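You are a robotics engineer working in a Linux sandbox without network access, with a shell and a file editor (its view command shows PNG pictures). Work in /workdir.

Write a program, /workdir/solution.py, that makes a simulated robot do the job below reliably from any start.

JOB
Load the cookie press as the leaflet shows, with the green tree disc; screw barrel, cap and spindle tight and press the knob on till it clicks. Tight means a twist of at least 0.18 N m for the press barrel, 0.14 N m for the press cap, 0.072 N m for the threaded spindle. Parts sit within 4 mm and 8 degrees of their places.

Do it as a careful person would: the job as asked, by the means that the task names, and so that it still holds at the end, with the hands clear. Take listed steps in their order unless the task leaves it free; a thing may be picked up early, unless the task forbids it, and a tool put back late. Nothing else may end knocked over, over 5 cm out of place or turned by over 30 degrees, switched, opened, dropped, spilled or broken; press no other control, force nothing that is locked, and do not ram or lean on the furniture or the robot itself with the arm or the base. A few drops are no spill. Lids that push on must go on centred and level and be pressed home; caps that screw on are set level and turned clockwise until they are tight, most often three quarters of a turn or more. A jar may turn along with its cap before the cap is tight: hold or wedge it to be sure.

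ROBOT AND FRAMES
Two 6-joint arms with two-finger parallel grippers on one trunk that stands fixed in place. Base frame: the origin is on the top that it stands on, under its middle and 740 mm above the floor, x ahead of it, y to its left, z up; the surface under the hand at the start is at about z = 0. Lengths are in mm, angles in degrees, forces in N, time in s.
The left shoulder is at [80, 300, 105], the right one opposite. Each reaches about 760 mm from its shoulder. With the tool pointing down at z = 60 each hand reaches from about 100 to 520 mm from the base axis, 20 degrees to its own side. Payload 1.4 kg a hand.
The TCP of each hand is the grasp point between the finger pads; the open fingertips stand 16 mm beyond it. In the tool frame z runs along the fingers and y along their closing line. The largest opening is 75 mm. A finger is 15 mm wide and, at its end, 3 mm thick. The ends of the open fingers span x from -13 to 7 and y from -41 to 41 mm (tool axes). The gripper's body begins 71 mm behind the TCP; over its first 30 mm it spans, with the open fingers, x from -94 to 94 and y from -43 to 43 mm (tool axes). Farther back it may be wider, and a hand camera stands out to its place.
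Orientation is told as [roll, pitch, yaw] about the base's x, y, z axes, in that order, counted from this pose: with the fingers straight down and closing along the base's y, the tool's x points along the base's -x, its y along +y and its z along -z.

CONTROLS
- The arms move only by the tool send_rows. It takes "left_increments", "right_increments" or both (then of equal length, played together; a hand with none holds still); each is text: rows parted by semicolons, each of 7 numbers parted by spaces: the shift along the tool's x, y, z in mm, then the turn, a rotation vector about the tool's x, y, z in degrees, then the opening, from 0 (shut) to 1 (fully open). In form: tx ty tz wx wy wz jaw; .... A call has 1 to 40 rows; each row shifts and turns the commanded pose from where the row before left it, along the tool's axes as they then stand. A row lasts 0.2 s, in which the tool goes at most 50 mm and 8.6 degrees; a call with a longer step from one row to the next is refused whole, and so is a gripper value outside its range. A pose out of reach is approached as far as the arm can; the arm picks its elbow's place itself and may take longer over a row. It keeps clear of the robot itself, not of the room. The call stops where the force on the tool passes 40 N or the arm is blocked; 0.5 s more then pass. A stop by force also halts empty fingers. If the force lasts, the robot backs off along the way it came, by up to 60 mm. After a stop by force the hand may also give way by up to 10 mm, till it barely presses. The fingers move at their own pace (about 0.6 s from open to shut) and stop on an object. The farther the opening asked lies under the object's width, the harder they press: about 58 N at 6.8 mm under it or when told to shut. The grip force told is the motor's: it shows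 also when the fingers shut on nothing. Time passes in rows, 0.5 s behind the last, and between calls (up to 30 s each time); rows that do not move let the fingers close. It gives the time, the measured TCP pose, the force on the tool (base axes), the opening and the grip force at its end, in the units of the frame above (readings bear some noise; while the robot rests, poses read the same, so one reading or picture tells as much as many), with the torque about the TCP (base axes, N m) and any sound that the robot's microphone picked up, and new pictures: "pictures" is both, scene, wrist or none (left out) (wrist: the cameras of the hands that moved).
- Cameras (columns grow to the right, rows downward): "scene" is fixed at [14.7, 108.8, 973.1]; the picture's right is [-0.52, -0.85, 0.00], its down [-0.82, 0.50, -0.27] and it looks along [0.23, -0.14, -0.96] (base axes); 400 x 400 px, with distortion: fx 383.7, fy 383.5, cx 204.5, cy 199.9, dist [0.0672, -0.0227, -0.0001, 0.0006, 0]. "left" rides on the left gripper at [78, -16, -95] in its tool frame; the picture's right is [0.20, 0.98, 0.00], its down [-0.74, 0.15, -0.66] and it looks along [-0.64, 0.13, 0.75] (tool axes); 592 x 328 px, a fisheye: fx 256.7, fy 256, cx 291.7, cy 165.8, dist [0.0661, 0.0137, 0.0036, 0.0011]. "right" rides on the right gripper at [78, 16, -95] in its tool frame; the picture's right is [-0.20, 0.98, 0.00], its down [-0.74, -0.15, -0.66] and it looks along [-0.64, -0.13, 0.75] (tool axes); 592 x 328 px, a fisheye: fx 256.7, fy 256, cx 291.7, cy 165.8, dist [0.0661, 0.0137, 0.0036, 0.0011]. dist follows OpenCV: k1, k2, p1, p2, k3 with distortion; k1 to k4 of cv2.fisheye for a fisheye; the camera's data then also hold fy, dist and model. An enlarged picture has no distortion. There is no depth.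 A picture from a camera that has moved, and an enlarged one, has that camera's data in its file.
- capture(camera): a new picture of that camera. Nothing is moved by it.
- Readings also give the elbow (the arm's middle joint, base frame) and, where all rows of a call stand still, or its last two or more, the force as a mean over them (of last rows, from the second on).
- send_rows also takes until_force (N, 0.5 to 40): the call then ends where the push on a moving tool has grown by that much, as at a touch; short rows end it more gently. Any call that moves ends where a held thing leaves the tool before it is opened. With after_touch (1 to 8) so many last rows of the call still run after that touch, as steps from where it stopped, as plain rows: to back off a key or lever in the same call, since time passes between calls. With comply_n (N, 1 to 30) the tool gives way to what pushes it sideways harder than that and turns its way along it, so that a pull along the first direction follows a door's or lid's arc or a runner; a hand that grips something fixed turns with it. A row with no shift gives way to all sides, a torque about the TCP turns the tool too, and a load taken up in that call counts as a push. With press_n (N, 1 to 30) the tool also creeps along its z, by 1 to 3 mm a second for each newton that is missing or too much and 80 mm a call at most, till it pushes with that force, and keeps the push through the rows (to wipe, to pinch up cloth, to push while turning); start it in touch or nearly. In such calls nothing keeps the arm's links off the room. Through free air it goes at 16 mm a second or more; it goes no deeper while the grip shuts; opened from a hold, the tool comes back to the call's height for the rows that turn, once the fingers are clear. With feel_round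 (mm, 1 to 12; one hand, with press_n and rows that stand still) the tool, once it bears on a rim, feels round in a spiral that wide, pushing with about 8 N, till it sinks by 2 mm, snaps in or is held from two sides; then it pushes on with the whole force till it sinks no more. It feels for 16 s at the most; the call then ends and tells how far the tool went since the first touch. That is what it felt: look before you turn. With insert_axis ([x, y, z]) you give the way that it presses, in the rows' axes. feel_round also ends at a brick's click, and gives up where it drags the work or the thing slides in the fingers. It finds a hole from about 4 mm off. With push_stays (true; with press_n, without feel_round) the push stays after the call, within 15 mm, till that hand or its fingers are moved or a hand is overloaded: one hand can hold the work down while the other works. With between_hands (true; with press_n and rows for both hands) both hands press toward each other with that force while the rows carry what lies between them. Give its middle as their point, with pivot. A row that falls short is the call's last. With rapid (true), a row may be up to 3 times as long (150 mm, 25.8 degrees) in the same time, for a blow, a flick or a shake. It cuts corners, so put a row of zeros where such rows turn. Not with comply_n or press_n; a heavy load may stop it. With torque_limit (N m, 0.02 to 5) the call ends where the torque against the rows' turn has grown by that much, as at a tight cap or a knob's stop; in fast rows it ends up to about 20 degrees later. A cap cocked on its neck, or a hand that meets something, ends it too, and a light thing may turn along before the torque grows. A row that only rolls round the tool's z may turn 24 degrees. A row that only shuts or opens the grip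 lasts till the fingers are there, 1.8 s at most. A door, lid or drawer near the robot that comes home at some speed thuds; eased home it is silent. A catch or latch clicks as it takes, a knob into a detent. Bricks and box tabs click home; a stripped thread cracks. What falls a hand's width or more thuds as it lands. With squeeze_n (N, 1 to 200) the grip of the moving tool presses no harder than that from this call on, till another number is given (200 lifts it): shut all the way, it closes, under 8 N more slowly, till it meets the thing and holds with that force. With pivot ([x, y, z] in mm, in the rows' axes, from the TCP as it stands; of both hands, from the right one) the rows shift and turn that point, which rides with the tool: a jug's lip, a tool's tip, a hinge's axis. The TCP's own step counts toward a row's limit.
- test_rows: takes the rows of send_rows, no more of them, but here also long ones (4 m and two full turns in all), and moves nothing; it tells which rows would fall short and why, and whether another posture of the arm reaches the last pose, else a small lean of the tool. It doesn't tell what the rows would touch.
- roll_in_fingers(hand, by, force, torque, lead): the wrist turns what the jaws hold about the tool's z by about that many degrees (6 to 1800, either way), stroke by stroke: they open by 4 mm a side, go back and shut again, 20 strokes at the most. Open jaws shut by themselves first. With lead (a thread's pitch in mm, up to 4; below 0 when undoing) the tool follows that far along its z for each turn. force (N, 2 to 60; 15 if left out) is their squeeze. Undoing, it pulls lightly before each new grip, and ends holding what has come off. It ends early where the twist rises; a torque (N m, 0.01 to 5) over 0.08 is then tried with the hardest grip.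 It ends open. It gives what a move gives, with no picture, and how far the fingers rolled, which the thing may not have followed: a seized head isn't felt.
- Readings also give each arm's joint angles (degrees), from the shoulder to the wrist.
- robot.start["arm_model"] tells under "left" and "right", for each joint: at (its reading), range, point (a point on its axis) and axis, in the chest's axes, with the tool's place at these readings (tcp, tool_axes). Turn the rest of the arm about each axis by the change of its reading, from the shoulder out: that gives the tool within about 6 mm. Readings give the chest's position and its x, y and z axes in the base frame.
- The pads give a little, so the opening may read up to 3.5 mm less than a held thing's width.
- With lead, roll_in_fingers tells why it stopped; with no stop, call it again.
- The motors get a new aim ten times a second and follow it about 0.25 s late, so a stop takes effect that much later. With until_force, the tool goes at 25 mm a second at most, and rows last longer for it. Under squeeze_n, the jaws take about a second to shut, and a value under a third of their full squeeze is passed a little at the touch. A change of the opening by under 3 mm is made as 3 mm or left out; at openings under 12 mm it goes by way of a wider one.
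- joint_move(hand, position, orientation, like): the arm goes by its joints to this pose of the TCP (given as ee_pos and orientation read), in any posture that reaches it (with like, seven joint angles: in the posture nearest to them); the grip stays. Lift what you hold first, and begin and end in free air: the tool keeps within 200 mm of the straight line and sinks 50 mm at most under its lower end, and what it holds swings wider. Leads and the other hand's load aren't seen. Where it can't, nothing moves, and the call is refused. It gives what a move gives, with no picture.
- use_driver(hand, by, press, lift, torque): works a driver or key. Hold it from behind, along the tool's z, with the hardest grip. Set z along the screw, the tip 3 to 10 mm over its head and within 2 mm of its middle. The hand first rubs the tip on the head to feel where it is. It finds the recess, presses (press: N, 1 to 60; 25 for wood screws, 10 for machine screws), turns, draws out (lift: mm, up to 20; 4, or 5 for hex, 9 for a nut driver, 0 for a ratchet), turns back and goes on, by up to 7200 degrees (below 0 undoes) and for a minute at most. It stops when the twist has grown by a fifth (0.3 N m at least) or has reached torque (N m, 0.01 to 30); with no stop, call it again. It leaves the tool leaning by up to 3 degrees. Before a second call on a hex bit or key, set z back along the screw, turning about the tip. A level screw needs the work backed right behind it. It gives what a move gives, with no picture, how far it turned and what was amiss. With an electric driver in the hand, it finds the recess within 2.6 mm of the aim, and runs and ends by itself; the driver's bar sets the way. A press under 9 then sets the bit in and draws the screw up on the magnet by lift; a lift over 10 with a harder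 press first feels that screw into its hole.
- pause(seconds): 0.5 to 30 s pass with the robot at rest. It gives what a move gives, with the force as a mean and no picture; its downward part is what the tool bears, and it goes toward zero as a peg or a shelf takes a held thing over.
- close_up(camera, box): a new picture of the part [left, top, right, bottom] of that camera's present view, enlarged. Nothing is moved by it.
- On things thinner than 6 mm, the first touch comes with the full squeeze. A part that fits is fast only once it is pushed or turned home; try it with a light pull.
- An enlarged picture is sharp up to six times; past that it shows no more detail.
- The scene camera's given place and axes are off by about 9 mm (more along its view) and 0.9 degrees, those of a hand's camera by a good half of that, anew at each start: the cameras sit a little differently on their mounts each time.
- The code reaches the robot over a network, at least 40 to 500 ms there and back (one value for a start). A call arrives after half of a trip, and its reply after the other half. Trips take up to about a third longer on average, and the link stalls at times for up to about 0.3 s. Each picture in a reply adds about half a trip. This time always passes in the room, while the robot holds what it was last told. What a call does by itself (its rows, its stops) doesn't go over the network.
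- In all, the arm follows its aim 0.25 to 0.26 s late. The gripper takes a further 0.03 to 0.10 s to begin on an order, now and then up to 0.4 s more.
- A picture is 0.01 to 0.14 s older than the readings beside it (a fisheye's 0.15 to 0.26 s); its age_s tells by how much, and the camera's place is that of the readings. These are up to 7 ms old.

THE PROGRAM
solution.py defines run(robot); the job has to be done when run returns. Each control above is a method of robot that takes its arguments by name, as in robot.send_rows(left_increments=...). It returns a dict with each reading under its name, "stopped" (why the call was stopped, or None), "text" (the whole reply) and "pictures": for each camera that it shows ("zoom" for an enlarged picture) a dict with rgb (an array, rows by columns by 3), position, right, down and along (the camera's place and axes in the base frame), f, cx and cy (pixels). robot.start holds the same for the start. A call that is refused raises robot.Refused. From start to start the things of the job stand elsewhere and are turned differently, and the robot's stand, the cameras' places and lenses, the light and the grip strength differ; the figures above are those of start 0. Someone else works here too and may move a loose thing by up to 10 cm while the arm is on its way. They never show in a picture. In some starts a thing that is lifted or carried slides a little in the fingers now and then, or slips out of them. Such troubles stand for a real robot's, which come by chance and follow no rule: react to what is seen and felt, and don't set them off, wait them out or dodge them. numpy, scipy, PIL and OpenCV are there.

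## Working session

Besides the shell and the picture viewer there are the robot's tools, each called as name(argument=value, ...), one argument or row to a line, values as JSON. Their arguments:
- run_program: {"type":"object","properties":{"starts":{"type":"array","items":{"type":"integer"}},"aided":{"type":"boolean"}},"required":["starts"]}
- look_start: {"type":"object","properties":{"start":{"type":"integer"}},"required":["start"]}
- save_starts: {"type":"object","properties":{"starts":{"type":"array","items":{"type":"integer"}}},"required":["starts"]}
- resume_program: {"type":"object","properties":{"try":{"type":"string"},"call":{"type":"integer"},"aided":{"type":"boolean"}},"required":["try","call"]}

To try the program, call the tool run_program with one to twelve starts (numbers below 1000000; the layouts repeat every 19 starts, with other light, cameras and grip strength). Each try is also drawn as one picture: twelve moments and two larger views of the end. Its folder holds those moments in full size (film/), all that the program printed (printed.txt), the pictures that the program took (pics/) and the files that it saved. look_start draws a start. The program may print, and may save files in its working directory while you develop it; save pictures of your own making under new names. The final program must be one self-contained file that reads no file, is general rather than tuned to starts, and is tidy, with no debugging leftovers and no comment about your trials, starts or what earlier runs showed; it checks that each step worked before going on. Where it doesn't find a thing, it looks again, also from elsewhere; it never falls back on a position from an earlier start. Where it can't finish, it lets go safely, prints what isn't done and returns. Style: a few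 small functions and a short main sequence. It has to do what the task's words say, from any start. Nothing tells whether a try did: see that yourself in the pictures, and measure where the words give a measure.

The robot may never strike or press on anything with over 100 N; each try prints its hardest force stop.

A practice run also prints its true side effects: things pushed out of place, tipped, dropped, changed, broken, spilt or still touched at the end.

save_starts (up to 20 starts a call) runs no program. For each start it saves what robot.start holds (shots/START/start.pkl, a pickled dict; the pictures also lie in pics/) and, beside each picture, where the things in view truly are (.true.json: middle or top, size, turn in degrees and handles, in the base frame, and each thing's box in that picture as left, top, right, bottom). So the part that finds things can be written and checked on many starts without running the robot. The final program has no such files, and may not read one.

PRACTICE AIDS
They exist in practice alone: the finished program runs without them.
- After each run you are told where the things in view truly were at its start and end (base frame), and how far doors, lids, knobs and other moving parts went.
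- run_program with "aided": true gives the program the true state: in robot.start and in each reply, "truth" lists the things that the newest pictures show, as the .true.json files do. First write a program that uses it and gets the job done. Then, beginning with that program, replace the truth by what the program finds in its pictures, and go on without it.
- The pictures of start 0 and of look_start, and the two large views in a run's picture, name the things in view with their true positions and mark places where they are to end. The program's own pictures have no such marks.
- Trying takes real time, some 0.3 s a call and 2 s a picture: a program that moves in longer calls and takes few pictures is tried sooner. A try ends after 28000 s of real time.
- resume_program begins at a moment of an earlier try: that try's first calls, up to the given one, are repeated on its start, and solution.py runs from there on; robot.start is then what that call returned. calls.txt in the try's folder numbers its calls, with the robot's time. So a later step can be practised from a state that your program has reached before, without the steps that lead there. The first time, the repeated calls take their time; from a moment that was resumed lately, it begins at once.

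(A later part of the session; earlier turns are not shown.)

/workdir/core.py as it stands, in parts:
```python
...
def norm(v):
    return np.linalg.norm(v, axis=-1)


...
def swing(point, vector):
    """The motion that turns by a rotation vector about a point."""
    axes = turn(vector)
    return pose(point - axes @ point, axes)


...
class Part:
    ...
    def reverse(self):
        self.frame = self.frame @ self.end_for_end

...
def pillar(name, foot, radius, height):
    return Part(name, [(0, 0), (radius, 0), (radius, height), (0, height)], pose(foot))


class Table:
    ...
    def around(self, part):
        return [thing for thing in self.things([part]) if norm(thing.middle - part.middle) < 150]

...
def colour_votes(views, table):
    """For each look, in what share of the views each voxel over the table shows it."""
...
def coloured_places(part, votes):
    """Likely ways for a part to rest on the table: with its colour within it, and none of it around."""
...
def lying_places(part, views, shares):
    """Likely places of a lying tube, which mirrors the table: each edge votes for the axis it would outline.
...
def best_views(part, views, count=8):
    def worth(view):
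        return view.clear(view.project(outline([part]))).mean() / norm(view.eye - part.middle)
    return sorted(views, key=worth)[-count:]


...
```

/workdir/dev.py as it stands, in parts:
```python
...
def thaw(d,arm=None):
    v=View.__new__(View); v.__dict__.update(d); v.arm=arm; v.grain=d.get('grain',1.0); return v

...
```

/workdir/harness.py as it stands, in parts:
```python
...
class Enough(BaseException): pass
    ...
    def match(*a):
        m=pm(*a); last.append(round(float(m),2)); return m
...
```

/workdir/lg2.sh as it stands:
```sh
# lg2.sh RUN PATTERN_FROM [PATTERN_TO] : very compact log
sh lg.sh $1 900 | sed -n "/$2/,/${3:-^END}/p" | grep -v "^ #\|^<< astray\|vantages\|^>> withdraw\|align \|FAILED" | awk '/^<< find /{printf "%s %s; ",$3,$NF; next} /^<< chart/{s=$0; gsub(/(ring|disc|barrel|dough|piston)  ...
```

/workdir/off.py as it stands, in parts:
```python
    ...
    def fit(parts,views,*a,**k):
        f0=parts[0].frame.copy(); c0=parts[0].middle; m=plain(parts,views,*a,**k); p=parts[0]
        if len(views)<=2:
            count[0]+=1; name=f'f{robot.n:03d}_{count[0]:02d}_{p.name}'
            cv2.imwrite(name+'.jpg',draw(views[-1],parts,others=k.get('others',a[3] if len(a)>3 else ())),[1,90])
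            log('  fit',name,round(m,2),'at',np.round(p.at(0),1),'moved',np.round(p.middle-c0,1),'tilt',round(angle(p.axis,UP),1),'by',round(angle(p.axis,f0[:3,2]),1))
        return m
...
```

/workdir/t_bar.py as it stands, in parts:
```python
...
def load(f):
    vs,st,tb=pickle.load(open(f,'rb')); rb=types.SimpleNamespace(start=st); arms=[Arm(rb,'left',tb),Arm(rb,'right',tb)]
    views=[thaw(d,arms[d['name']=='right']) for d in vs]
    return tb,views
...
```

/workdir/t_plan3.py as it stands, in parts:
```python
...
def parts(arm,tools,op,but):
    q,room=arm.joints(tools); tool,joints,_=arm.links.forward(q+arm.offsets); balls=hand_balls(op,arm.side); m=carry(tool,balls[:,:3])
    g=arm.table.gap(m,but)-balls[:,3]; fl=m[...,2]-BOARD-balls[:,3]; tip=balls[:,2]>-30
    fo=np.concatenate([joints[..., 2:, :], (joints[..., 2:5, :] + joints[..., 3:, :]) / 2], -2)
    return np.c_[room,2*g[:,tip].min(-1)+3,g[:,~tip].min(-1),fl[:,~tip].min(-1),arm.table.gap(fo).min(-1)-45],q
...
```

```bash
cd /workdir; ls runs/051_start87 | head -20; grep -n "shut_on" -A3 runs/051_start87/printed.txt | cut -c1-200 | head -40; cat harness.py
```

```text
at_barrel.pkl
at_cap.pkl
at_disc.pkl
at_dough.pkl
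at_knob.pkl
at_piston.pkl
at_spindle.pkl
calls.txt
f040_001_disc.jpg
f040_001_disc.pkl
f049_002_disc.jpg
f049_002_disc.pkl
f052_003_ring.jpg
f052_003_ring.pkl
f052_004_disc.jpg
f052_004_disc.pkl
f053_005_ring.jpg
f053_005_ring.pkl
f053_006_ring.jpg
f053_006_ring.pkl
"""dev wrapper round core.run: logs steps, fits and truth"""
from off import *
import builtins
def pack(v):
    d={k:x for k,x in v.__dict__.items() if k not in ('tones','arm','other','rgb','fingers')}
    d['jpg']=cv2.imencode('.jpg',v.rgb,[1,95,cv2.IMWRITE_JPEG_SAMPLING_FACTOR,cv2.IMWRITE_JPEG_SAMPLING_FACTOR_444])[1]; d['mask']=cv2.imencode('.png',v.fingers.astype(np.uint8))[1]; return d
def unpack(f):
    vs,before,shift,tilt,pivot,others,more,caller,T,after=pickle.load(open(f,'rb')); views=[]
    for d in vs:
        v=View.__new__(View); v.__dict__.update(d); v.rgb=cv2.imdecode(d['jpg'],1); v.fingers=cv2.imdecode(d['mask'],0)>0; views.append(v)
    parts=[Part(n,frame=f) for n,f,_ in before]
    for p,b in zip(parts,before): p.dent=b[2]
    return types.SimpleNamespace(parts=parts,views=views,shift=shift,tilt=tilt,pivot=pivot,others=[Part(n,frame=f) for n,f in others],more=more,caller=caller,T=T,after=after)
LIMIT=[99]
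class Enough(BaseException): pass
def install(robot,pics=True):
    st=types.SimpleNamespace(bad=0,n=0,table=None,arms=None)
    def T(n):
        t=robot.truth
        if n not in t or 'ring' not in t: return ''
        r=np.array(t['ring']['centre'],float); c=np.array(t[n]['centre'],float)
        return f"| T {c-r*[1,1,0] if norm((c-r)[:2])<30 and n!='ring' else c} t{t[n]['tilt']:.0f} y{t[n]['yaw']:.0f}"
    plain=core.sight; pm=core.match; last=[]
    def match(*a):
        m=pm(*a); last.append(round(float(m),2)); return m
    core.match=match
    def sight(parts,views,shift,tilt,pivot,others,*more,anchors=()):
        moving=parts; parts=parts or anchors; eye0=views[-1].eye; p=parts[0]; c0=p.middle; a0=p.axis; last.clear(); before=[(b.name,b.frame,b.dent) for b in parts]; ok=plain(moving,views,shift,tilt,pivot,others,*more,anchors=anchors); st.n+=1; name=f'f{robot.n:03d}_{st.n:03d}_{p.name}'
        if pics: pickle.dump(([pack(v) for v in views],before,shift,tilt,pivot,[(b.name,b.frame) for b in others if b.name.split()[-1] in SECTIONS and b not in parts],more,sys._getframe(1).f_code.co_name,robot.truth,p.frame),open(name+'.pkl','wb'))
        if pics: cv2.imwrite(name+'.jpg',np.hstack([draw(v,[*moving,*anchors],others=others) for v in views]),[1,85])
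        log('  fit',name,sys._getframe(1).f_code.co_name,'' if ok else 'FAILED',last,'at',np.round(p.at(0),1),'moved',np.round(p.middle-c0 if moving else views[-1].eye-eye0,1),'tilt',round(angle(p.axis,UP),1),'by',round(angle(p.axis,a0),1),T(p.name)); return ok
    core.sight=sight
    def wrap(name,before=None,after=None):
        f=getattr(core,name)
        def g(*a,**k):
            if before: log('>>',name,robot.n,before(*a,**k))
            r=f(*a,**k)
            if after: log('<<',name,after(r,*a,**k))
            return r
        setattr(core,name,g)
    pitch=lambda h:round(np.degrees(np.arctan2(-h[0,2],-h[2,2])))
    wrap('stance',None,lambda r,arms,p,aside:f'{r.arm.name} score {r.score:.1f} pitch {pitch(np.linalg.inv(r.tool))} aside {aside}' if r.arm else f'none score 0 pitch - aside {aside}')
    wrap('best_turner',None,lambda r,arms,p,g:f'{r[0].name} pitch {pitch(r[1])} span {core.free_turn(r[0],p,r[1])[1]}')
    wrap('vantages',None,lambda r,*a:f'{r[0].arm.name} score {r[0].score:.1f}')
    enter=core.Watcher.__enter__
    def wenter(w):
        enter(w); line=(w.arm.aim@w.arm.mount)[:3,3]-w.table.press[0].at(w.rim)
        log('<< watcher',w.arm.name,'NONE' if w.arm.parked else f'dist {norm(line):.0f} slant {angle(line,UP):.0f} ease {float(w.arm.ease(w.arm.aim,OPEN)):.0f} side {90-abs(90-angle(line*[1,1,0],w.holder.tool[:3,1]*[1,1,0])):.0f}'); return w
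    core.Watcher.__enter__=wenter
    wrap('rim_edge',None,lambda r,p,v,rad,h:f'{rad} {r:.2f}')
    wrap('tell_ends',None,lambda r,a,p:f'axis {np.round(p.axis,2)} {T(p.name)}')
    wrap('lay_aside',lambda aa,a:a.load.name)
    wrap('withdraw',lambda a:a.name)
    wrap('take',None,lambda r,a,p,**k:f'{r.name} w {r.width} {T(p.name)}')
    wrap('colour_shows',None,lambda r,*a:r)
    wrap('astray',None,lambda r,tb,p,h:f'{np.round(r,1)} {T(p.name)}')
    wrap('stroke',None,lambda r,arm,p,h,s,sp,f:f'{s-r:.0f} deg {np.array(p.twists[-6:])} base {np.median(p.twists[:15]):.2f} {T("ring")} {T(p.name)}')
    wrap('search',lambda a,t,n:n)
    wrap('put_in',lambda a:a.load.name+' '+a.name)
    def chart(r,tb,views,*a):
        pickle.dump(([freeze(v) for v in views],robot.start,tb),open(f'survey{robot.n}.pkl','wb'))
        return ' '.join(f'{n} {np.round(p.middle)} t{angle(p.axis,UP):.0f}' for n,p in tb.parts.items())
    wrap('chart',None,chart); wrap('find',None,lambda r,t,p,*a:f'{p.name} {r:.2f}')
    def begin(arms,tb,part):
        if pics: mark(robot,arms,tb,'at_'+part.name)
        return part.name.upper()+f' cpu {time.process_time():.0f}'
    wrap('assemble',begin,lambda r,a,t,p:T(p.name))
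    look=core.Watcher.look
    def wlook(w):
        r=look(w); a=w.part.at(0)-w.table.seat(0)[:3,3]; log('<< look',r,'est',np.round(a,1),'drift',np.round(carry(w.drift,w.part.at(0))-w.part.at(0),1),T(w.part.name)); return r
    core.Watcher.look=wlook
    def pr(*a):
        builtins.print(*a); log('!!',*a)
        if str(a[0]).startswith('Stopped'): log(traceback.format_exc())
        if not str(a[0]).startswith('The '): st.bad+=1
        if st.bad>=LIMIT[0]: raise Enough()
    core.print=pr
def mark(robot,arms,tb,name):
    keep=[(a.robot,a.reply) for a in arms]
    for a in arms: a.robot=None; a.reply=None
    pickle.dump((arms,tb,robot.n,robot.truth),open(f'{name}.pkl','wb'))
    for a,k in zip(arms,keep): a.robot,a.reply=k
def dev_run(robot):
    robot=Spy(robot); install(robot)
    try: core.run(robot)
    except Enough: pass
    except Exception: log(traceback.format_exc()); print(traceback.format_exc()[-900:])
    log('END',robot.n,robot.clock,f'cpu {time.process_time():.0f}')
def dev_resume(robot,path,step,last='knob'):
    robot=Spy(robot); arms,tb,robot.n,robot.truth=pickle.load(open(f'/workdir/runs/{path}/at_{step}.pkl','rb')); install(robot)
    for a in arms: a.robot=robot
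    try:
        for n in list(PLACES)[list(PLACES).index(step):list(PLACES).index(last)+1]: core.assemble(arms,tb,tb.parts[n])
        park(arms)
    except Exception: log(traceback.format_exc()); print(traceback.format_exc()[-900:])

def dev_drops(robot,plan):
    """whole job, but the fingers are opened once per planned part: 0 right after the lift, else a share of the way to the press"""
    robot=Spy(robot); install(robot); pi=core.put_in
    def put_in(arm):
        part=arm.load; how=plan.pop(part.name,None)
        if how is not None:
            if how:
                room=room_at_press(arm,part,arm.hold,opened(part,12)); park([arm.other]); way=arm.route(over(arm,PLACES[part.name].rim+22,YAWS[np.argmax(room)]))
                arm.move(way[:max(1,int(how*len(way)))])
            log('** DROP',part.name,np.round(part.middle))
            robot.send_rows(**{arm.name+'_increments':';'.join(['0 0 0 0 0 0 %.2f'%min(1,(arm.width+25)/75)]*6)})
            arm.move(rest=8)
        return pi(arm)
    core.put_in=put_in
    try: core.run(robot)
    except Enough: pass
    except Exception: log(traceback.format_exc()); print(traceback.format_exc()[-900:])
    log('END',robot.n,robot.clock,f'cpu {time.process_time():.0f}')
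```

```bash
cd /workdir; cat lg.sh; for d in runs/04[4-5]* runs/05*; do echo "== $d $(sh lg.sh ${d#runs/} 200 2>/dev/null | grep '<< take' | grep -n 'w 3[0-9]\.' | cut -c1-90 | tr '\n' ';')"; done
```

```text
# lg.sh RUN : compact log
sed "s/TRUTH ring/T/; s/  */ /g; s/\['stops so far[^]]*\]//" runs/$1/log.txt | cut -c1-${2:-200}
== runs/044_start66 4:<< take left w 33.0 | T [295. 228. 127.] t0 y63;
== runs/044_start68 3:<< take left w 31.7 | T [346. 193. 129.] t0 y10;
== runs/044_start69 3:<< take left w 35.5 | T [336. 182. 128.] t1 y97;
== runs/044_start70 3:<< take left w 32.0 | T [303. 199. 126.] t0 y-79;
== runs/044_start71 4:<< take left w 32.0 | T [317. 172. 127.] t0 y-111;
== runs/044_start75 4:<< take left w 31.6 | T [313. 142. 128.] t0 y-4;
== runs/044_start76 4:<< take left w 32.9 | T [275. 194. 126.] t0 y-150;
== runs/044_start79 3:<< take left w 34.0 | T [438. 200. 65.] t153 y-162;
== runs/045_start66 4:<< take left w 30.7 | T [295. 228. 124.] t0 y59;
== runs/045_start75 3:<< take left w 31.9 | T [315. 141. 130.] t0 y-4;
== runs/045_start76 4:<< take left w 31.7 | T [273. 195. 129.] t0 y-150;
== runs/045_start80 3:<< take left w 31.6 | T [341. 198. 126.] t1 y176;
== runs/045_start81 4:<< take left w 33.0 | T [255. 211. 127.] t0 y-167;
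== runs/045_start82 3:<< take left w 32.8 | T [423. 126. 117.] t40 y-2;
== runs/045_start83 4:<< take left w 33.2 | T [326. 148. 129.] t0 y-89;
== runs/045_start84 3:<< take left w 33.0 | T [333. 206. 126.] t1 y-90;
== runs/050_start66 
== runs/051_start87 5:<< take left w 34.6 | T [345. 194. 126.] t1 y10;
== runs/051_start88 5:<< take left w 34.6 | T [337. 182. 128.] t0 y97;
== runs/051_start89 4:<< take left w 35.4 | T [304. 198. 127.] t0 y-79;
== runs/051_start94 3:<< take left w 33.4 | T [313. 142. 127.] t0 y-5;4:<< take left w 35.2 | T [321. 139. 128.] t2 y-28;5:<< take right w 33.6 | T [261. 122. 77.] t140 y-167;
```

```bash
cd /workdir; cat t_sv.py; cat t_chart.py; ls runs/051_start88/survey* runs/044_start66/survey* runs/051_start87/survey*; cat ed.py
```

```text
from off import *
f=sys.argv[1]; vs,st,tb=pickle.load(open(f,'rb')); views=[thaw(d) for d in vs]
ims=[]
for v in views:
    v.fingers=np.zeros(v.rgb.shape[:2],bool)
    ims.append(draw(v,[tb.parts[n] for n in sys.argv[2].split(',')]))
while len(ims)%4: ims.append(ims[0]*0)
im=np.vstack([np.hstack(ims[i:i+4]) for i in range(0,len(ims),4)]); cv2.imwrite('/workdir/tmp/m.png',cv2.resize(im,None,fx=0.8,fy=0.8,interpolation=cv2.INTER_AREA))
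"""re-run chart on saved surveys, compare with what the run had"""
from off import *
import multiprocessing as mp,copy
def one(f):
    vs,st,tb=pickle.load(open(f,'rb')); rb=types.SimpleNamespace(start=st); arms=[Arm(rb,'left',tb),Arm(rb,'right',tb)]
    views=[thaw(d,arms[d['name']=='right']) for d in vs]; old=tb.parts; t=Table(); t.leaflet=tb.leaflet; merits={}
    first=f==min(glob.glob(os.path.dirname(f)+'/survey*.pkl'),key=lambda g:int(g.split('survey')[1][:-4]))
    if not first: return None
    f0=core.find
    def find(tb,p,*a): merits[p.name]=r=f0(tb,p,*a); return r
    core.find=find; t0=time.process_time(); chart(t,views); core.find=f0
    return f[5:]+f' {time.process_time()-t0:.0f}s barrel {merits["barrel"]:.2f} spindle {merits["spindle"]:.2f} '+' '.join(f'{n} {np.round(old[n].middle)}t{angle(old[n].axis,UP):.0f}->{np.round(p.middle)}t{angle(p.axis,UP):.0f}' for n,p in t.parts.items() if norm(p.middle-old[n].middle)>6 or (p.axis@old[n].axis if n in('piston','cap','knob','spindle') else abs(p.axis@old[n].axis))<0.98)
fs=sorted(sum([glob.glob(f'runs/{r}/survey*.pkl') for r in sys.argv[1:]],[]))
for r in mp.Pool(2).imap(one,fs):
    if r: print(r,flush=True)
runs/044_start66/survey37.pkl
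runs/044_start66/survey514.pkl
runs/044_start66/survey551.pkl
runs/051_start87/survey128.pkl
runs/051_start87/survey38.pkl
runs/051_start87/survey389.pkl
runs/051_start87/survey577.pkl
runs/051_start87/survey866.pkl
runs/051_start88/survey144.pkl
runs/051_start88/survey42.pkl
runs/051_start88/survey457.pkl
runs/051_start88/survey599.pkl
runs/051_start88/survey700.pkl
runs/051_start88/survey745.pkl
runs/051_start88/survey790.pkl
def sub(path,*pairs):
    path='/workdir/src/'+path; s=open(path).read()
    for a,b in zip(pairs[::2],pairs[1::2]):
        assert s.count(a)==1,(path,s.count(a),a)
        s=s.replace(a,b)
    open(path,'w').write(s)
```

```bash
cd /workdir; sh lg2.sh 051_start88 "assemble.*SPINDLE" | cut -c1-220 | head -70
```

```text
>> assemble 546 SPINDLE cpu 274
<< stance right score 16.0 pitch 30 aside False
 fit f548_192_spindle find_near [0.45, 0.29] at [ 289.4 -254.2 8.6] moved [1.5 0.9 0.6] tilt 1.0 by 0.7 | T [ 290. -250. 62.] t0 y-90
 fit f553_193_spindle measure_load [0.45, 0.45] at [ 289.9 -255.3 57.8] moved [-0.3 0.4 -0.2] tilt 1.0 by 0.2 | T [ 289. -250. 112.] t0 y-90
<< take right w 20.5 | T [ 289. -250. 112.] t0 y-90
** DROP spindle [ 284. -147. 166.]
!! spindle: the spindle is not where it should be
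>> search 559 spindle
cross 0.12; star 0.19; knob 0.19; spindle 0.12; << chart cap [224. -46. 124.] t0 cross disc [188. 120. 23.] t1 star disc [201. 243. 23.] t1 knob [ 227. -242. 19.] t1 spindle [293. -95. 10.] t90
<< stance left score 0.7 pitch -55 aside False
<< stance right score 9.4 pitch 80 aside True
 fit f603_194_spindle find_near [0.34, 0.33] at [ 278.2 -148. 14. ] moved [-2.1 -0.7 2.9] tilt 91.3 by 1.4 | T [292. -91. 13.] t92 y7
** MOVED spindle 609 [289.0, -90.0, 12.0] [292.0, -89.0, 61.0] 92
 fit f610_195_spindle measure_load [0.45, 0.45] at [ 280.5 -147.7 63.3] moved [-1.6 -0.3 -0.6] tilt 92.0 by 1.5 | T [292. -89. 61.] t92 y12
<< take right w 20.8 | T [292. -89. 61.] t92 y12
>> lay_aside 610 spindle
<< stance right score 10.5 pitch 65 aside False
<< stance right score 7.8 pitch 65 aside False
<< stance right score 2.1 pitch 65 aside False
<< stance none score 0 pitch - aside False
<< stance right score 3.3 pitch 65 aside False
<< stance left score 3.8 pitch -65 aside False
<< stance right score 10.6 pitch 65 aside False
** MOVED spindle 611 [292.0, -89.0, 61.0] [261.0, -459.0, 55.0] 89
** MOVED spindle 612 [261.0, -459.0, 55.0] [261.0, -459.0, 21.0] 89
<< stance right score 10.7 pitch 65 aside False
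 fit f623_196_spindle find_near [0.31, 0.18] at [ 224.5 -509.8 7.1] moved [ 1.2 -1. 1.5] tilt 85.7 by 4.4 | T [ 263. -462. 9.] t86 y-52
** MOVED spindle 629 [263.0, -462.0, 9.0] [264.0, -463.0, 57.0] 86
 fit f630_197_spindle measure_load [0.38, 0.38] at [ 226.2 -510.8 54.9] moved [ 0.2 0.1 -1.5] tilt 86.4 by 0.8 | T [ 264. -463. 57.] t86 y-52
<< take right w 20.5 | T [ 264. -463. 57.] t86 y-52
>> put_in 630 spindle right
<< watcher left dist 247 slant 66 ease 26 side 52
 fit f635_199_spindle measure_load [0.38, 0.38] at [226. -47. 157.1] moved [ 0. -0.2 -0.1] tilt 0.5 by 0.2 | T [ -1. 0. 209.] t2 y-52
 fit f636_202_spindle measure_load [0.39, 0.4] at [226. -46.9 157.2] moved [0.1 0.2 0. ] tilt 0.6 by 0.2 | T [ -1. 0. 209.] t2 y-52
<< look (True, True) est [ 2.5 -2.6 150.3] drift [0.3 1. 5.3] | T [ -1. 0. 209.] t2 y-52
 fit f642_206_spindle measure_load [0.4, 0.4] at [223.4 -43.8 143. ] moved [ 0. -0.1 -0. ] tilt 0.2 by 0.1 | T [ -3. 2. 195.] t1 y-52
<< look (True, True) est [ 0.3 0.6 135.6] drift [-0.3 0.8 5.8] | T [ -3. 2. 195.] t1 y-52
 fit f645_210_spindle measure_load [0.43, 0.43] at [222.7 -42.6 134.3] moved [-0.1 0.1 0. ] tilt 0.4 by 0.4 | T [ -3. 3. 186.] t1 y-52
<< look (True, True) est [ 0. 1.5 126.7] drift [-0.3 1. 5.7] | T [ -3. 3. 186.] t1 y-52
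<< stroke 102 deg [0.07 0.08 0.09 0.07] base 0.08 | T [223. -43. 11.] t0 y179 | T [ -6. 4. 186.] t0 y-154
 fit f657_212_ring find_press [0.39, 0.39] at [219.6 -45.9 2. ] moved [-3. -1.6 -2.7] tilt 1.0 by 1.0 | T [222. -44. 11.] t0 y177
!! spindle: the spindle is not where it should be
 fit f660_220_ring find_press [0.4, 0.4] at [219.6 -45.8 2. ] moved [-1.7 -1.4 -2.3] tilt 0.7 by 0.7 | T [222. -44. 11.] t0 y177
!! spindle: the spindle is not where it should be
 fit f663_228_ring find_press [0.39, 0.39] at [219.8 -46.4 2. ] moved [-0.6 -1.8 -1.9] tilt 0.7 by 0.7 | T [222. -44. 11.] t0 y177
!! spindle: the spindle is not where it should be
>> search 664 spindle
cross 0.14; star 0.26; knob 0.24; spindle 0.10; << chart cap [221. -45. 121.] t0 cross disc [145. 163. 10.] t12 star disc [201. 243. 23.] t1 knob [ 227. -242. 19.] t1 spindle [ 92. 225. 55.] t6
<< stance right score 13.5 pitch 65 aside False
!! spindle: the spindle is not where it should be
>> search 705 spindle
cross 0.11; star 0.22; knob 0.22; spindle 0.10; << chart cap [221. -45. 121.] t0 cross disc [145. 163. 10.] t12 star disc [201. 243. 23.] t1 knob [ 227. -242. 19.] t1 spindle [ 87. -221. 59.] t3
<< stance left score 14.0 pitch 55 aside False
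!! spindle: the spindle is not where it should be
>> search 751 spindle
cross 0.13; star 0.19; knob 0.18; spindle 0.10; << chart cap [221. -45. 121.] t0 cross disc [145. 163. 10.] t12 star disc [201. 243. 23.] t1 knob [ 227. -242. 19.] t1 spindle [ 114. -352. 59.] t9
<< stance none score 0 pitch - aside False
!! spindle: the spindle leaves no room to grip it as it lies
END 790 2339.6 cpu 443
```

```bash
cd /workdir; export OMP_NUM_THREADS=1; python t_sv.py runs/051_start88/survey700.pkl spindle; grep -a "spindle" runs/051_start88/log.txt | grep -a "MOVED" | tail -3 | cut -c1-200; sed -n 1,200p src/b_cam.py
```

```text
** MOVED spindle 611 [292.0, -89.0, 61.0] [261.0, -459.0, 55.0] 89
** MOVED spindle 612 [261.0, -459.0, 55.0] [261.0, -459.0, 21.0] 89
** MOVED spindle 629 [263.0, -462.0, 9.0] [264.0, -463.0, 57.0] 86
# ---------------------------------------------------------------- cameras

def camera_pose(picture):
    return pose(picture["position"], turn(turn_of(np.array([picture[key] for key in ("right", "down", "along")]).T)))


class View:
    """A hand camera's picture with the posture that it was taken in."""

    def __init__(self, arm, picture):
        self.arm, self.q, self.width, self.rgb = arm, arm.q, arm.width, picture["rgb"]
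        self.focus = np.array([picture["f"], picture.get("fy", picture["f"])])
        self.centre = np.array([picture["cx"], picture["cy"]])
        self.fisheye = picture["dist"] if picture.get("model") == "fisheye" else None
        self.grain = self.focus[0] / arm.lens["f"] / 2 if self.fisheye is None else 1.0
        self.other = None       # the other arm, if its hand is in view
        self.place()

    def place(self, drift=np.eye(4)):
        self.__dict__.pop("fingers", None)
        self.tool = drift @ self.arm.links.forward(self.q + self.arm.offsets)[0]
        self.frame = self.tool @ self.arm.mount

    @property
    def eye(self):
        return self.frame[:3, 3]

    def bend(self, off_axis):
        return np.polyval(np.append(self.fisheye[::-1], 1), off_axis ** 2)

    def project(self, points):
        local = (points - self.eye) @ self.frame[:3, :3]
        side = norm(local[..., :2]) + 1e-9
        off_axis = np.arctan2(side, local[..., 2])
        if self.fisheye is None:
            radius = np.tan(np.minimum(off_axis, 1.5))
        else:
            radius = off_axis * self.bend(off_axis)
        return self.centre + self.focus * local[..., :2] * (radius / side)[..., None]

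    def rays(self, pixels):
        """Directions of sight in the camera's own axes."""
        flat = (pixels - self.centre) / self.focus
        radius = norm(flat)[..., None]
        off_axis = np.arctan(radius)
        if self.fisheye is not None:
            for _ in range(12):
                off_axis = radius / self.bend(off_axis)
        return np.concatenate([unit(flat) * np.sin(off_axis), np.cos(off_axis)], -1)

    def inside(self, pixels, border=2):
        return np.all((pixels > border) & (pixels < np.array(self.rgb.shape[1::-1]) - 1 - border), -1)

    @cached_property
    def fingers(self):
        """The pixels that the fingers cover."""
        mask = np.zeros(self.rgb.shape[:2], np.uint8)
        fingers = list(carry(self.tool, finger_corners(self.width + 1.5)))
        if self.other:
            both = carry(self.other.tool, finger_corners(self.other.width))
            fingers.append(min(both, key=lambda cuts: norm(cuts[0, 0] - self.eye)))
        for cuts in self.project(np.array(fingers)):
            for lower, upper in zip(cuts, cuts[1:]):
                corners = np.concatenate([lower, upper]).clip(-9000, 9000)
                cv2.fillConvexPoly(mask, cv2.convexHull(corners.astype(np.int32)), 1)
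        return ndimage.distance_transform_edt(1 - mask) < 0.012 * self.focus[0] if mask.any() else mask > 0

    def clear(self, pixels):
        """Which pixels lie in the picture and beside the fingers."""
        inside = self.inside(pixels)
        columns, rows = np.moveaxis(np.where(inside[..., None], pixels + 0.5, 0).astype(int), -1, 0)
        return inside & ~self.fingers[rows, columns]

    @cached_property
    def tones(self):
        """Brightness and two hues, on scales that shade and colour cast only shift."""
        red, green, blue = np.moveaxis(np.log(self.rgb + np.float32(12)), -1, 0)
        return np.stack([(red + green + blue) / 3, 1.5 * (red - green), 1.2 * (green - blue)], -1)

    def slopes(self, blur):
        """The tones' steps to the right and downward, at a blur in pixels."""
        smooth = cv2.GaussianBlur(self.tones, (0, 0), blur) * np.float32(2.5 * blur / 8)
        return cv2.Sobel(smooth, -1, 1, 0), cv2.Sobel(smooth, -1, 0, 1)
```

View /workdir/tmp/m.png

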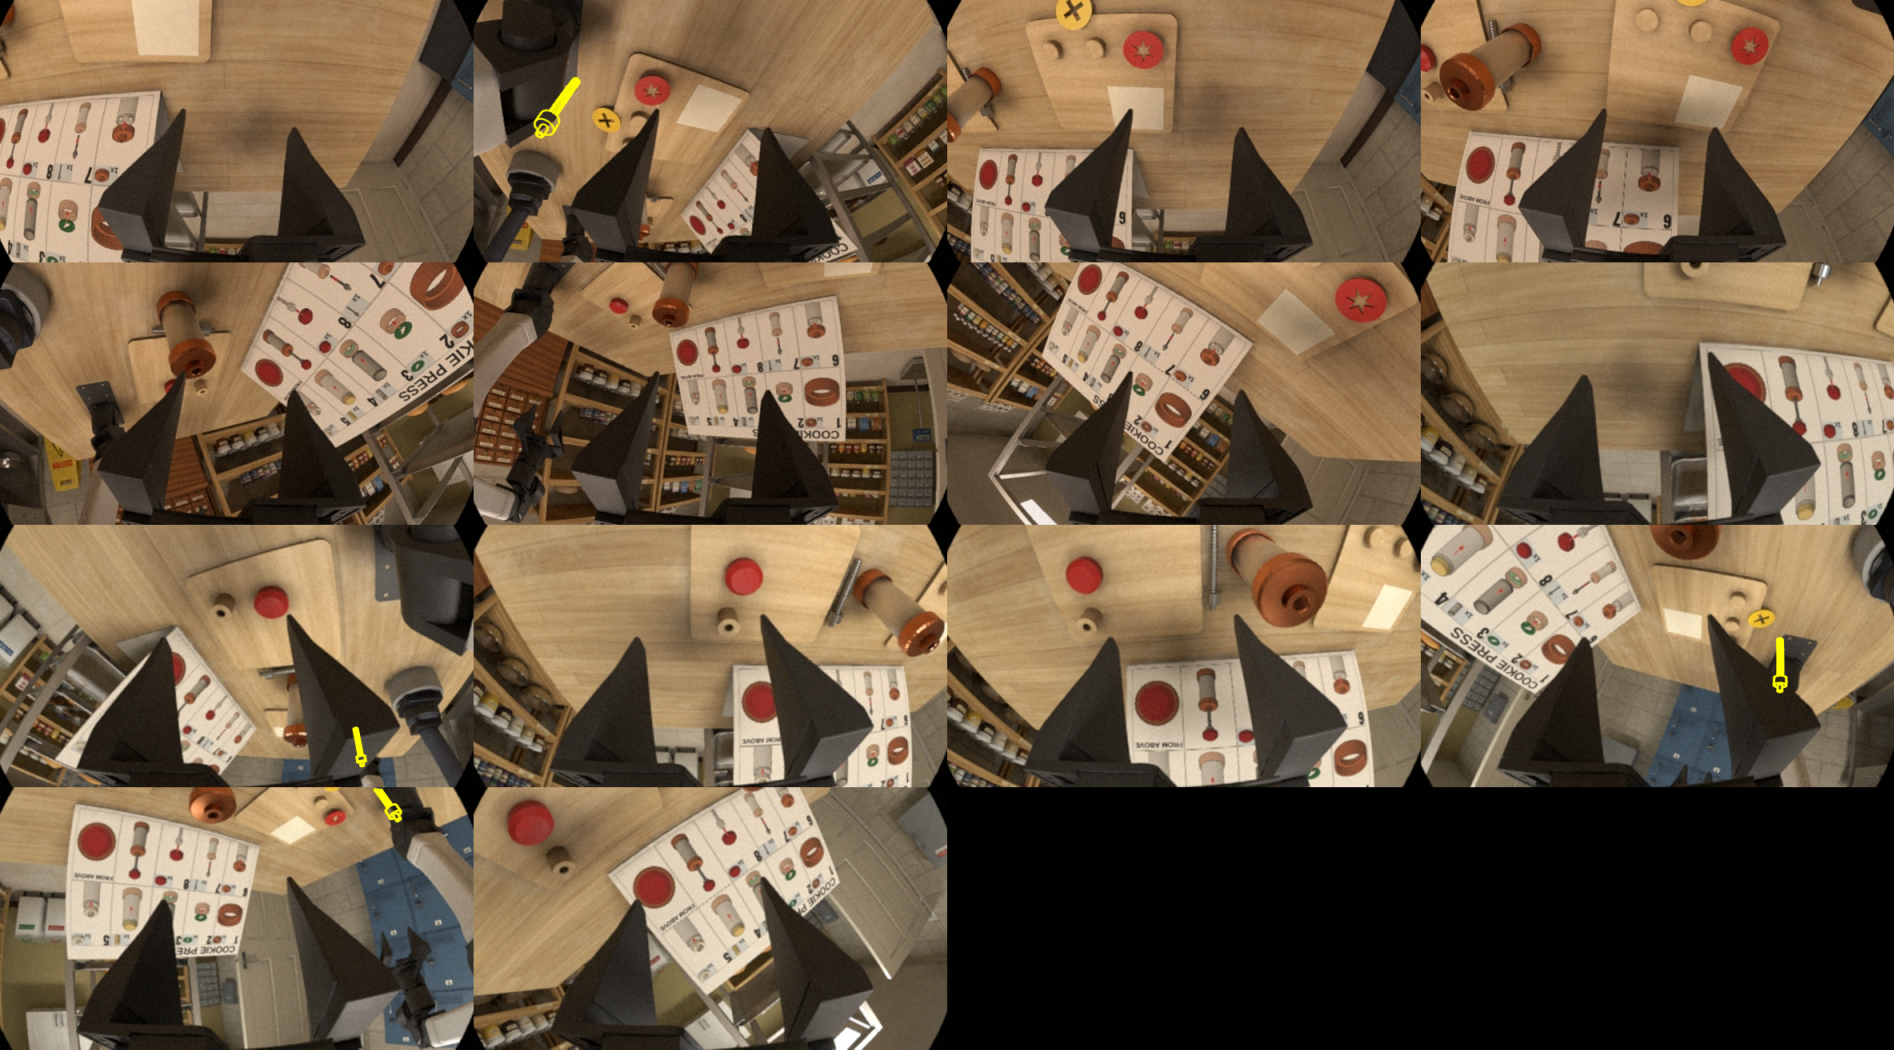

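```bash
cd /workdir; export OMP_NUM_THREADS=1; cat > t_ly.py <<'E'
from off import *
import multiprocessing as mp
def one(f):
    vs,st,tb=pickle.load(open(f,'rb')); rb=types.SimpleNamespace(start=st); tb.berth=18; arms=[Arm(rb,'left',tb),Arm(rb,'right',tb)]
    views=[thaw(d,arms[d['name']=='right']) for d in vs]; votes=colour_votes(views,tb); part=tb.parts.pop('spindle'); out=[f]
    but=tb.stands
    v=votes['grey'].copy(); points=VOXELS[v>0.05]
    off=np.min([fx.gap(points) for fx in tb.fixtures[:4]],0); v[v>0.05]*=(tb.gap(points,but)>2)&(off>25)
    thin=pillar('shaft',(0,0,0),4.7,108)
    for name,places in (('col',list(coloured_places(part,v))),('edge',list(lying_places(thin,views,v)))):
        tried=[]
        for score,fr in sorted(places,key=lambda p:-p[0]):
            part.frame=fr
            if tb.gap(part.spine,but).min()>6 and not any(norm(m-part.middle)<25 and abs(a@part.axis)>0.8 for m,a in tried):
                tried.append((part.middle,part.axis)); res=[]
                for rev in (0,1):
                    part.frame=fr
                    if rev: part.reverse()
                    if name=='edge': part.frame=swing(part.at(0),4*np.cross(part.axis,UP))@part.frame
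                    near=best_views(part,views); sh=(5,5,3) if name=='col' else (2.5,2.5,10)
                    fit([part],near,sh,(3,3,0),part.centre,rounds=(1,0.5)); fit([part],near,np.minimum(sh,2),(8,8,0),part.centre,rounds=(1,0.5,0.25))
                    res.append(f'{np.round(part.middle)} {np.round(part.axis,1)} m {match([part],near,[],6):.2f} occl {match([part],near,tb.around(part),6):.2f}')
                out.append(f'  {name} {score:.2f} '+' | '.join(res))
                if len(tried)==4: break
    return '\n'.join(out)
for r in mp.Pool(2).imap(one,sys.argv[1:]): print(r)
E
time python t_ly.py runs/051_start88/survey{599,700,745}.pkl runs/044_start66/survey{514,551}.pkl runs/051_start87/survey577.pkl
```

```text
runs/051_start88/survey599.pkl
  col 0.38 [293. -95.  10.] [ 0.2  1.  -0. ] m 0.12 occl 0.12 | [291. -95.  14.] [-0.2 -1.  -0. ] m 0.11 occl 0.11
  col 0.32 [ 96. 218.  59.] [-0. -0.  1.] m 0.11 occl 0.11 | [ 94. 232.  62.] [ 0. -0. -1.] m 0.11 occl 0.11
  col 0.27 [303. -31.  19.] [ 0.  -1.  -0.1] m 0.10 occl 0.10 | [300. -30.  14.] [0.1 1.  0. ] m 0.12 occl 0.12
  col 0.26 [  89. -190.   23.] [ 0.2 -1.   0. ] m 0.08 occl 0.08 | [  82. -188.   14.] [-0.3  1.   0.1] m 0.09 occl 0.09
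  edge 4.87 [ 289. -115.    8.] [0.2 1.  0.1] m 0.10 occl 0.10 | [294. -90.   7.] [-0.3 -0.9 -0.1] m 0.11 occl 0.11
  edge 3.21 [ 282. -149.    7.] [0.  1.  0.1] m 0.09 occl 0.08 | [ 284. -137.    6.] [-0.2 -1.   0.1] m 0.09 occl 0.09
  edge 1.40 [297. -81.  18.] [0.4 0.9 0.1] m 0.09 occl 0.08 | [298. -71.  15.] [-0.3 -1.   0.1] m 0.11 occl 0.11
  edge 1.29 [ 281. -102.   14.] [-1.   0.1  0.1] m 0.10 occl 0.10 | [ 300. -105.   17.] [ 1.  -0.1  0.1] m 0.10 occl 0.09
runs/051_start88/survey700.pkl
  col 0.35 [ 92. 225.  55.] [-0.1  0.1  1. ] m 0.10 occl 0.10 | [ 89. 223.  58.] [ 0.1  0.  -1. ] m 0.11 occl 0.11
  col 0.28 [  89. -229.   61.] [-0.1 -0.1  1. ] m 0.11 occl 0.11 | [  86. -225.   55.] [-0.   0.1 -1. ] m 0.11 occl 0.11
  col 0.25 [ 98. 245.  41.] [-0.4 -0.7  0.6] m 0.09 occl 0.09 | [ 98. 234.  40.] [ 0.3  0.7 -0.6] m 0.09 occl 0.09
  col 0.24 [  80. -196.   18.] [ 0.3 -1.  -0.1] m 0.08 occl 0.08 | [  83. -190.   13.] [-0.2  1.   0.2] m 0.08 occl 0.08
  edge 3.51 [230. -92.   6.] [-1.   0.   0.1] m 0.10 occl 0.10 | [239. -93.  11.] [1. 0. 0.] m 0.11 occl 0.11
  edge 2.45 [ 291. -102.   14.] [-1.   0.2  0. ] m 0.11 occl 0.11 | [ 289. -100.   17.] [ 1.  -0.   0.1] m 0.09 occl 0.10
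  edge 1.76 [191. -94.  10.] [-1.   0.   0.1] m 0.09 occl 0.08 | [190. -93.  11.] [ 1. -0.  0.] m 0.08 occl 0.08
  edge 0.78 [343. 224.   8.] [0.1 1.  0. ] m 0.07 occl 0.07 | [343. 225.  10.] [-0.1 -1.   0.1] m 0.08 occl 0.08
runs/051_start88/survey745.pkl
  col 0.38 [ 99. 237.  60.] [-0.   0.1  1. ] m 0.09 occl 0.09 | [ 91. 225.  57.] [ 0. -0. -1.] m 0.10 occl 0.10
  col 0.36 [  87. -221.   59.] [-0.  0.  1.] m 0.10 occl 0.10 | [  86. -218.   54.] [ 0.1  0.  -1. ] m 0.11 occl 0.11
  col 0.30 [  82. -190.   12.] [ 0.1 -1.  -0.2] m 0.11 occl 0.11 | [  75. -190.    5.] [-0.3  0.9  0.2] m 0.10 occl 0.09
  col 0.27 [ 84. 182.  13.] [ 0.1  1.  -0.1] m 0.11 occl 0.11 | [ 92. 181.  10.] [-0.1 -1.   0.3] m 0.09 occl 0.09
  edge 2.46 [ 260. -101.   12.] [-1.  -0.   0.1] m 0.11 occl 0.12 | [ 269. -102.   17.] [1. 0. 0.] m 0.10 occl 0.10
  edge 1.69 [214. -96.   8.] [1.  0.1 0.1] m 0.08 occl 0.07 | [217. -97.   6.] [-1. -0.  0.] m 0.09 occl 0.08
  edge 1.52 [221.  75.  15.] [-1.   0.1  0.1] m 0.10 occl 0.11 | [218.  75.  14.] [ 1.  -0.   0.2] m 0.09 occl 0.09
  edge 1.29 [ 310. -105.   13.] [-1.   0.1  0.1] m 0.11 occl 0.10 | [ 301. -104.   13.] [ 1.  -0.1  0.1] m 0.10 occl 0.11
runs/044_start66/survey514.pkl
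  col 0.25 [  96. -215.   61.] [-0.   0.1  1. ] m 0.10 occl 0.10 | [  88. -219.   53.] [ 0.   0.1 -1. ] m 0.08 occl 0.05
  col 0.24 [ 103. -152.   60.] [-0. -0.  1.] m 0.08 occl 0.07 | [ 110. -154.   53.] [ 0.1 -0.3 -1. ] m 0.07 occl 0.06
  col 0.24 [ 103. -108.   58.] [ 0. -0.  1.] m 0.07 occl 0.06 | [ 116. -115.   56.] [-0.1  0.  -1. ] m 0.07 occl 0.04
  col 0.24 [  89. -185.   14.] [-0. -1. -0.] m 0.07 occl 0.03 | [  92. -181.    7.] [0.  1.  0.1] m 0.07 occl 0.05
  edge 2.33 [252. 311.   9.] [ 1.   0.1 -0. ] m 0.13 occl 0.13 | [237. 309.  10.] [-1.   0.  -0.1] m 0.14 occl 0.14
  edge 2.23 [279. 309.  11.] [ 1.   0.1 -0. ] m 0.13 occl 0.13 | [279. 312.   7.] [-1.  -0.   0.1] m 0.12 occl 0.12
  edge 1.37 [211. -57.   5.] [ 1.   0.1 -0. ] m 0.10 occl 0.11 | [211. -57.   5.] [-1.  -0.1  0. ] m 0.12 occl 0.13
  edge 1.23 [329. 192.   4.] [-0.  1. -0.] m 0.09 occl 0.09 | [327. 201.   5.] [-0.  -1.   0.1] m 0.08 occl 0.08
runs/044_start66/survey551.pkl
  col 0.27 [  91. -211.   65.] [-0.1  0.   1. ] m 0.10 occl 0.09 | [  91. -225.   62.] [ 0.   0.1 -1. ] m 0.10 occl 0.09
  col 0.24 [ 86. 212.  65.] [ 0.  -0.1  1. ] m 0.10 occl 0.10 | [ 80. 228.  60.] [-0. -0. -1.] m 0.08 occl 0.07
  col 0.22 [308. 266.  19.] [ 0.  -1.   0.2] m 0.08 occl 0.08 | [308. 278.  14.] [-0.1  1.   0.1] m 0.08 occl 0.08
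  col 0.22 [  91. -143.   59.] [-0.1  0.1  1. ] m 0.07 occl 0.07 | [  98. -144.   62.] [ 0.1  0.2 -1. ] m 0.07 occl 0.07
  edge 2.54 [363. 161.  10.] [-0.1  1.   0. ] m 0.08 occl 0.08 | [364. 148.  10.] [-0.  -1.   0.1] m 0.08 occl 0.08
  edge 2.08 [361. 207.   9.] [-0.2  1.   0.1] m 0.09 occl 0.09 | [364. 189.   8.] [-0.1 -1.   0.1] m 0.09 occl 0.09
  edge 1.66 [277. 309.  11.] [ 1.   0.1 -0. ] m 0.13 occl 0.13 | [251. 310.   7.] [-1. -0. -0.] m 0.16 occl 0.16
  edge 1.63 [282. 310.   9.] [ 1.   0.1 -0.1] m 0.13 occl 0.13 | [279. 313.   6.] [-1. -0.  0.] m 0.12 occl 0.12
runs/051_start87/survey577.pkl
  col 0.34 [ 92. 230.  58.] [-0.1  0.1  1. ] m 0.09 occl 0.09 | [ 91. 230.  57.] [-0. -0. -1.] m 0.09 occl 0.09
  col 0.26 [ 104. -369.   64.] [0.  0.1 1. ] m 0.07 occl 0.07 | [ 106. -370.   61.] [-0.  -0.1 -1. ] m 0.06 occl 0.06
  col 0.25 [ 77. 193.  18.] [ 0.3  1.  -0.1] m 0.09 occl 0.09 | [ 87. 191.  15.] [-0.3 -1.  -0.2] m 0.09 occl 0.09
  col 0.24 [374. 203.  20.] [-0. -1. -0.] m 0.05 occl 0.05 | [375. 205.  18.] [ 0.  1. -0.] m 0.04 occl 0.04
  edge 1.98 [345. 158.   8.] [-1.   0.   0.1] m 0.06 occl 0.06 | [323. 159.   7.] [1.  0.1 0.1] m 0.06 occl 0.06
  edge 1.18 [364. 153.  16.] [1.  0.1 0.1] m 0.07 occl 0.07 | [379. 154.  16.] [-1.  -0.1  0.1] m 0.06 occl 0.06
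  edge 0.97 [187.  76.   9.] [0.  1.  0.1] m 0.08 occl 0.08 | [186.  77.  11.] [-0.  -1.   0.1] m 0.08 occl 0.08
  edge 0.92 [187. 123.  15.] [0.  1.  0.1] m 0.07 occl 0.07 | [188. 124.  14.] [-0.  -1.   0.1] m 0.08 occl 0.08
real	1m32.730s
user	2m26.379s
sys	0m1.885s
```

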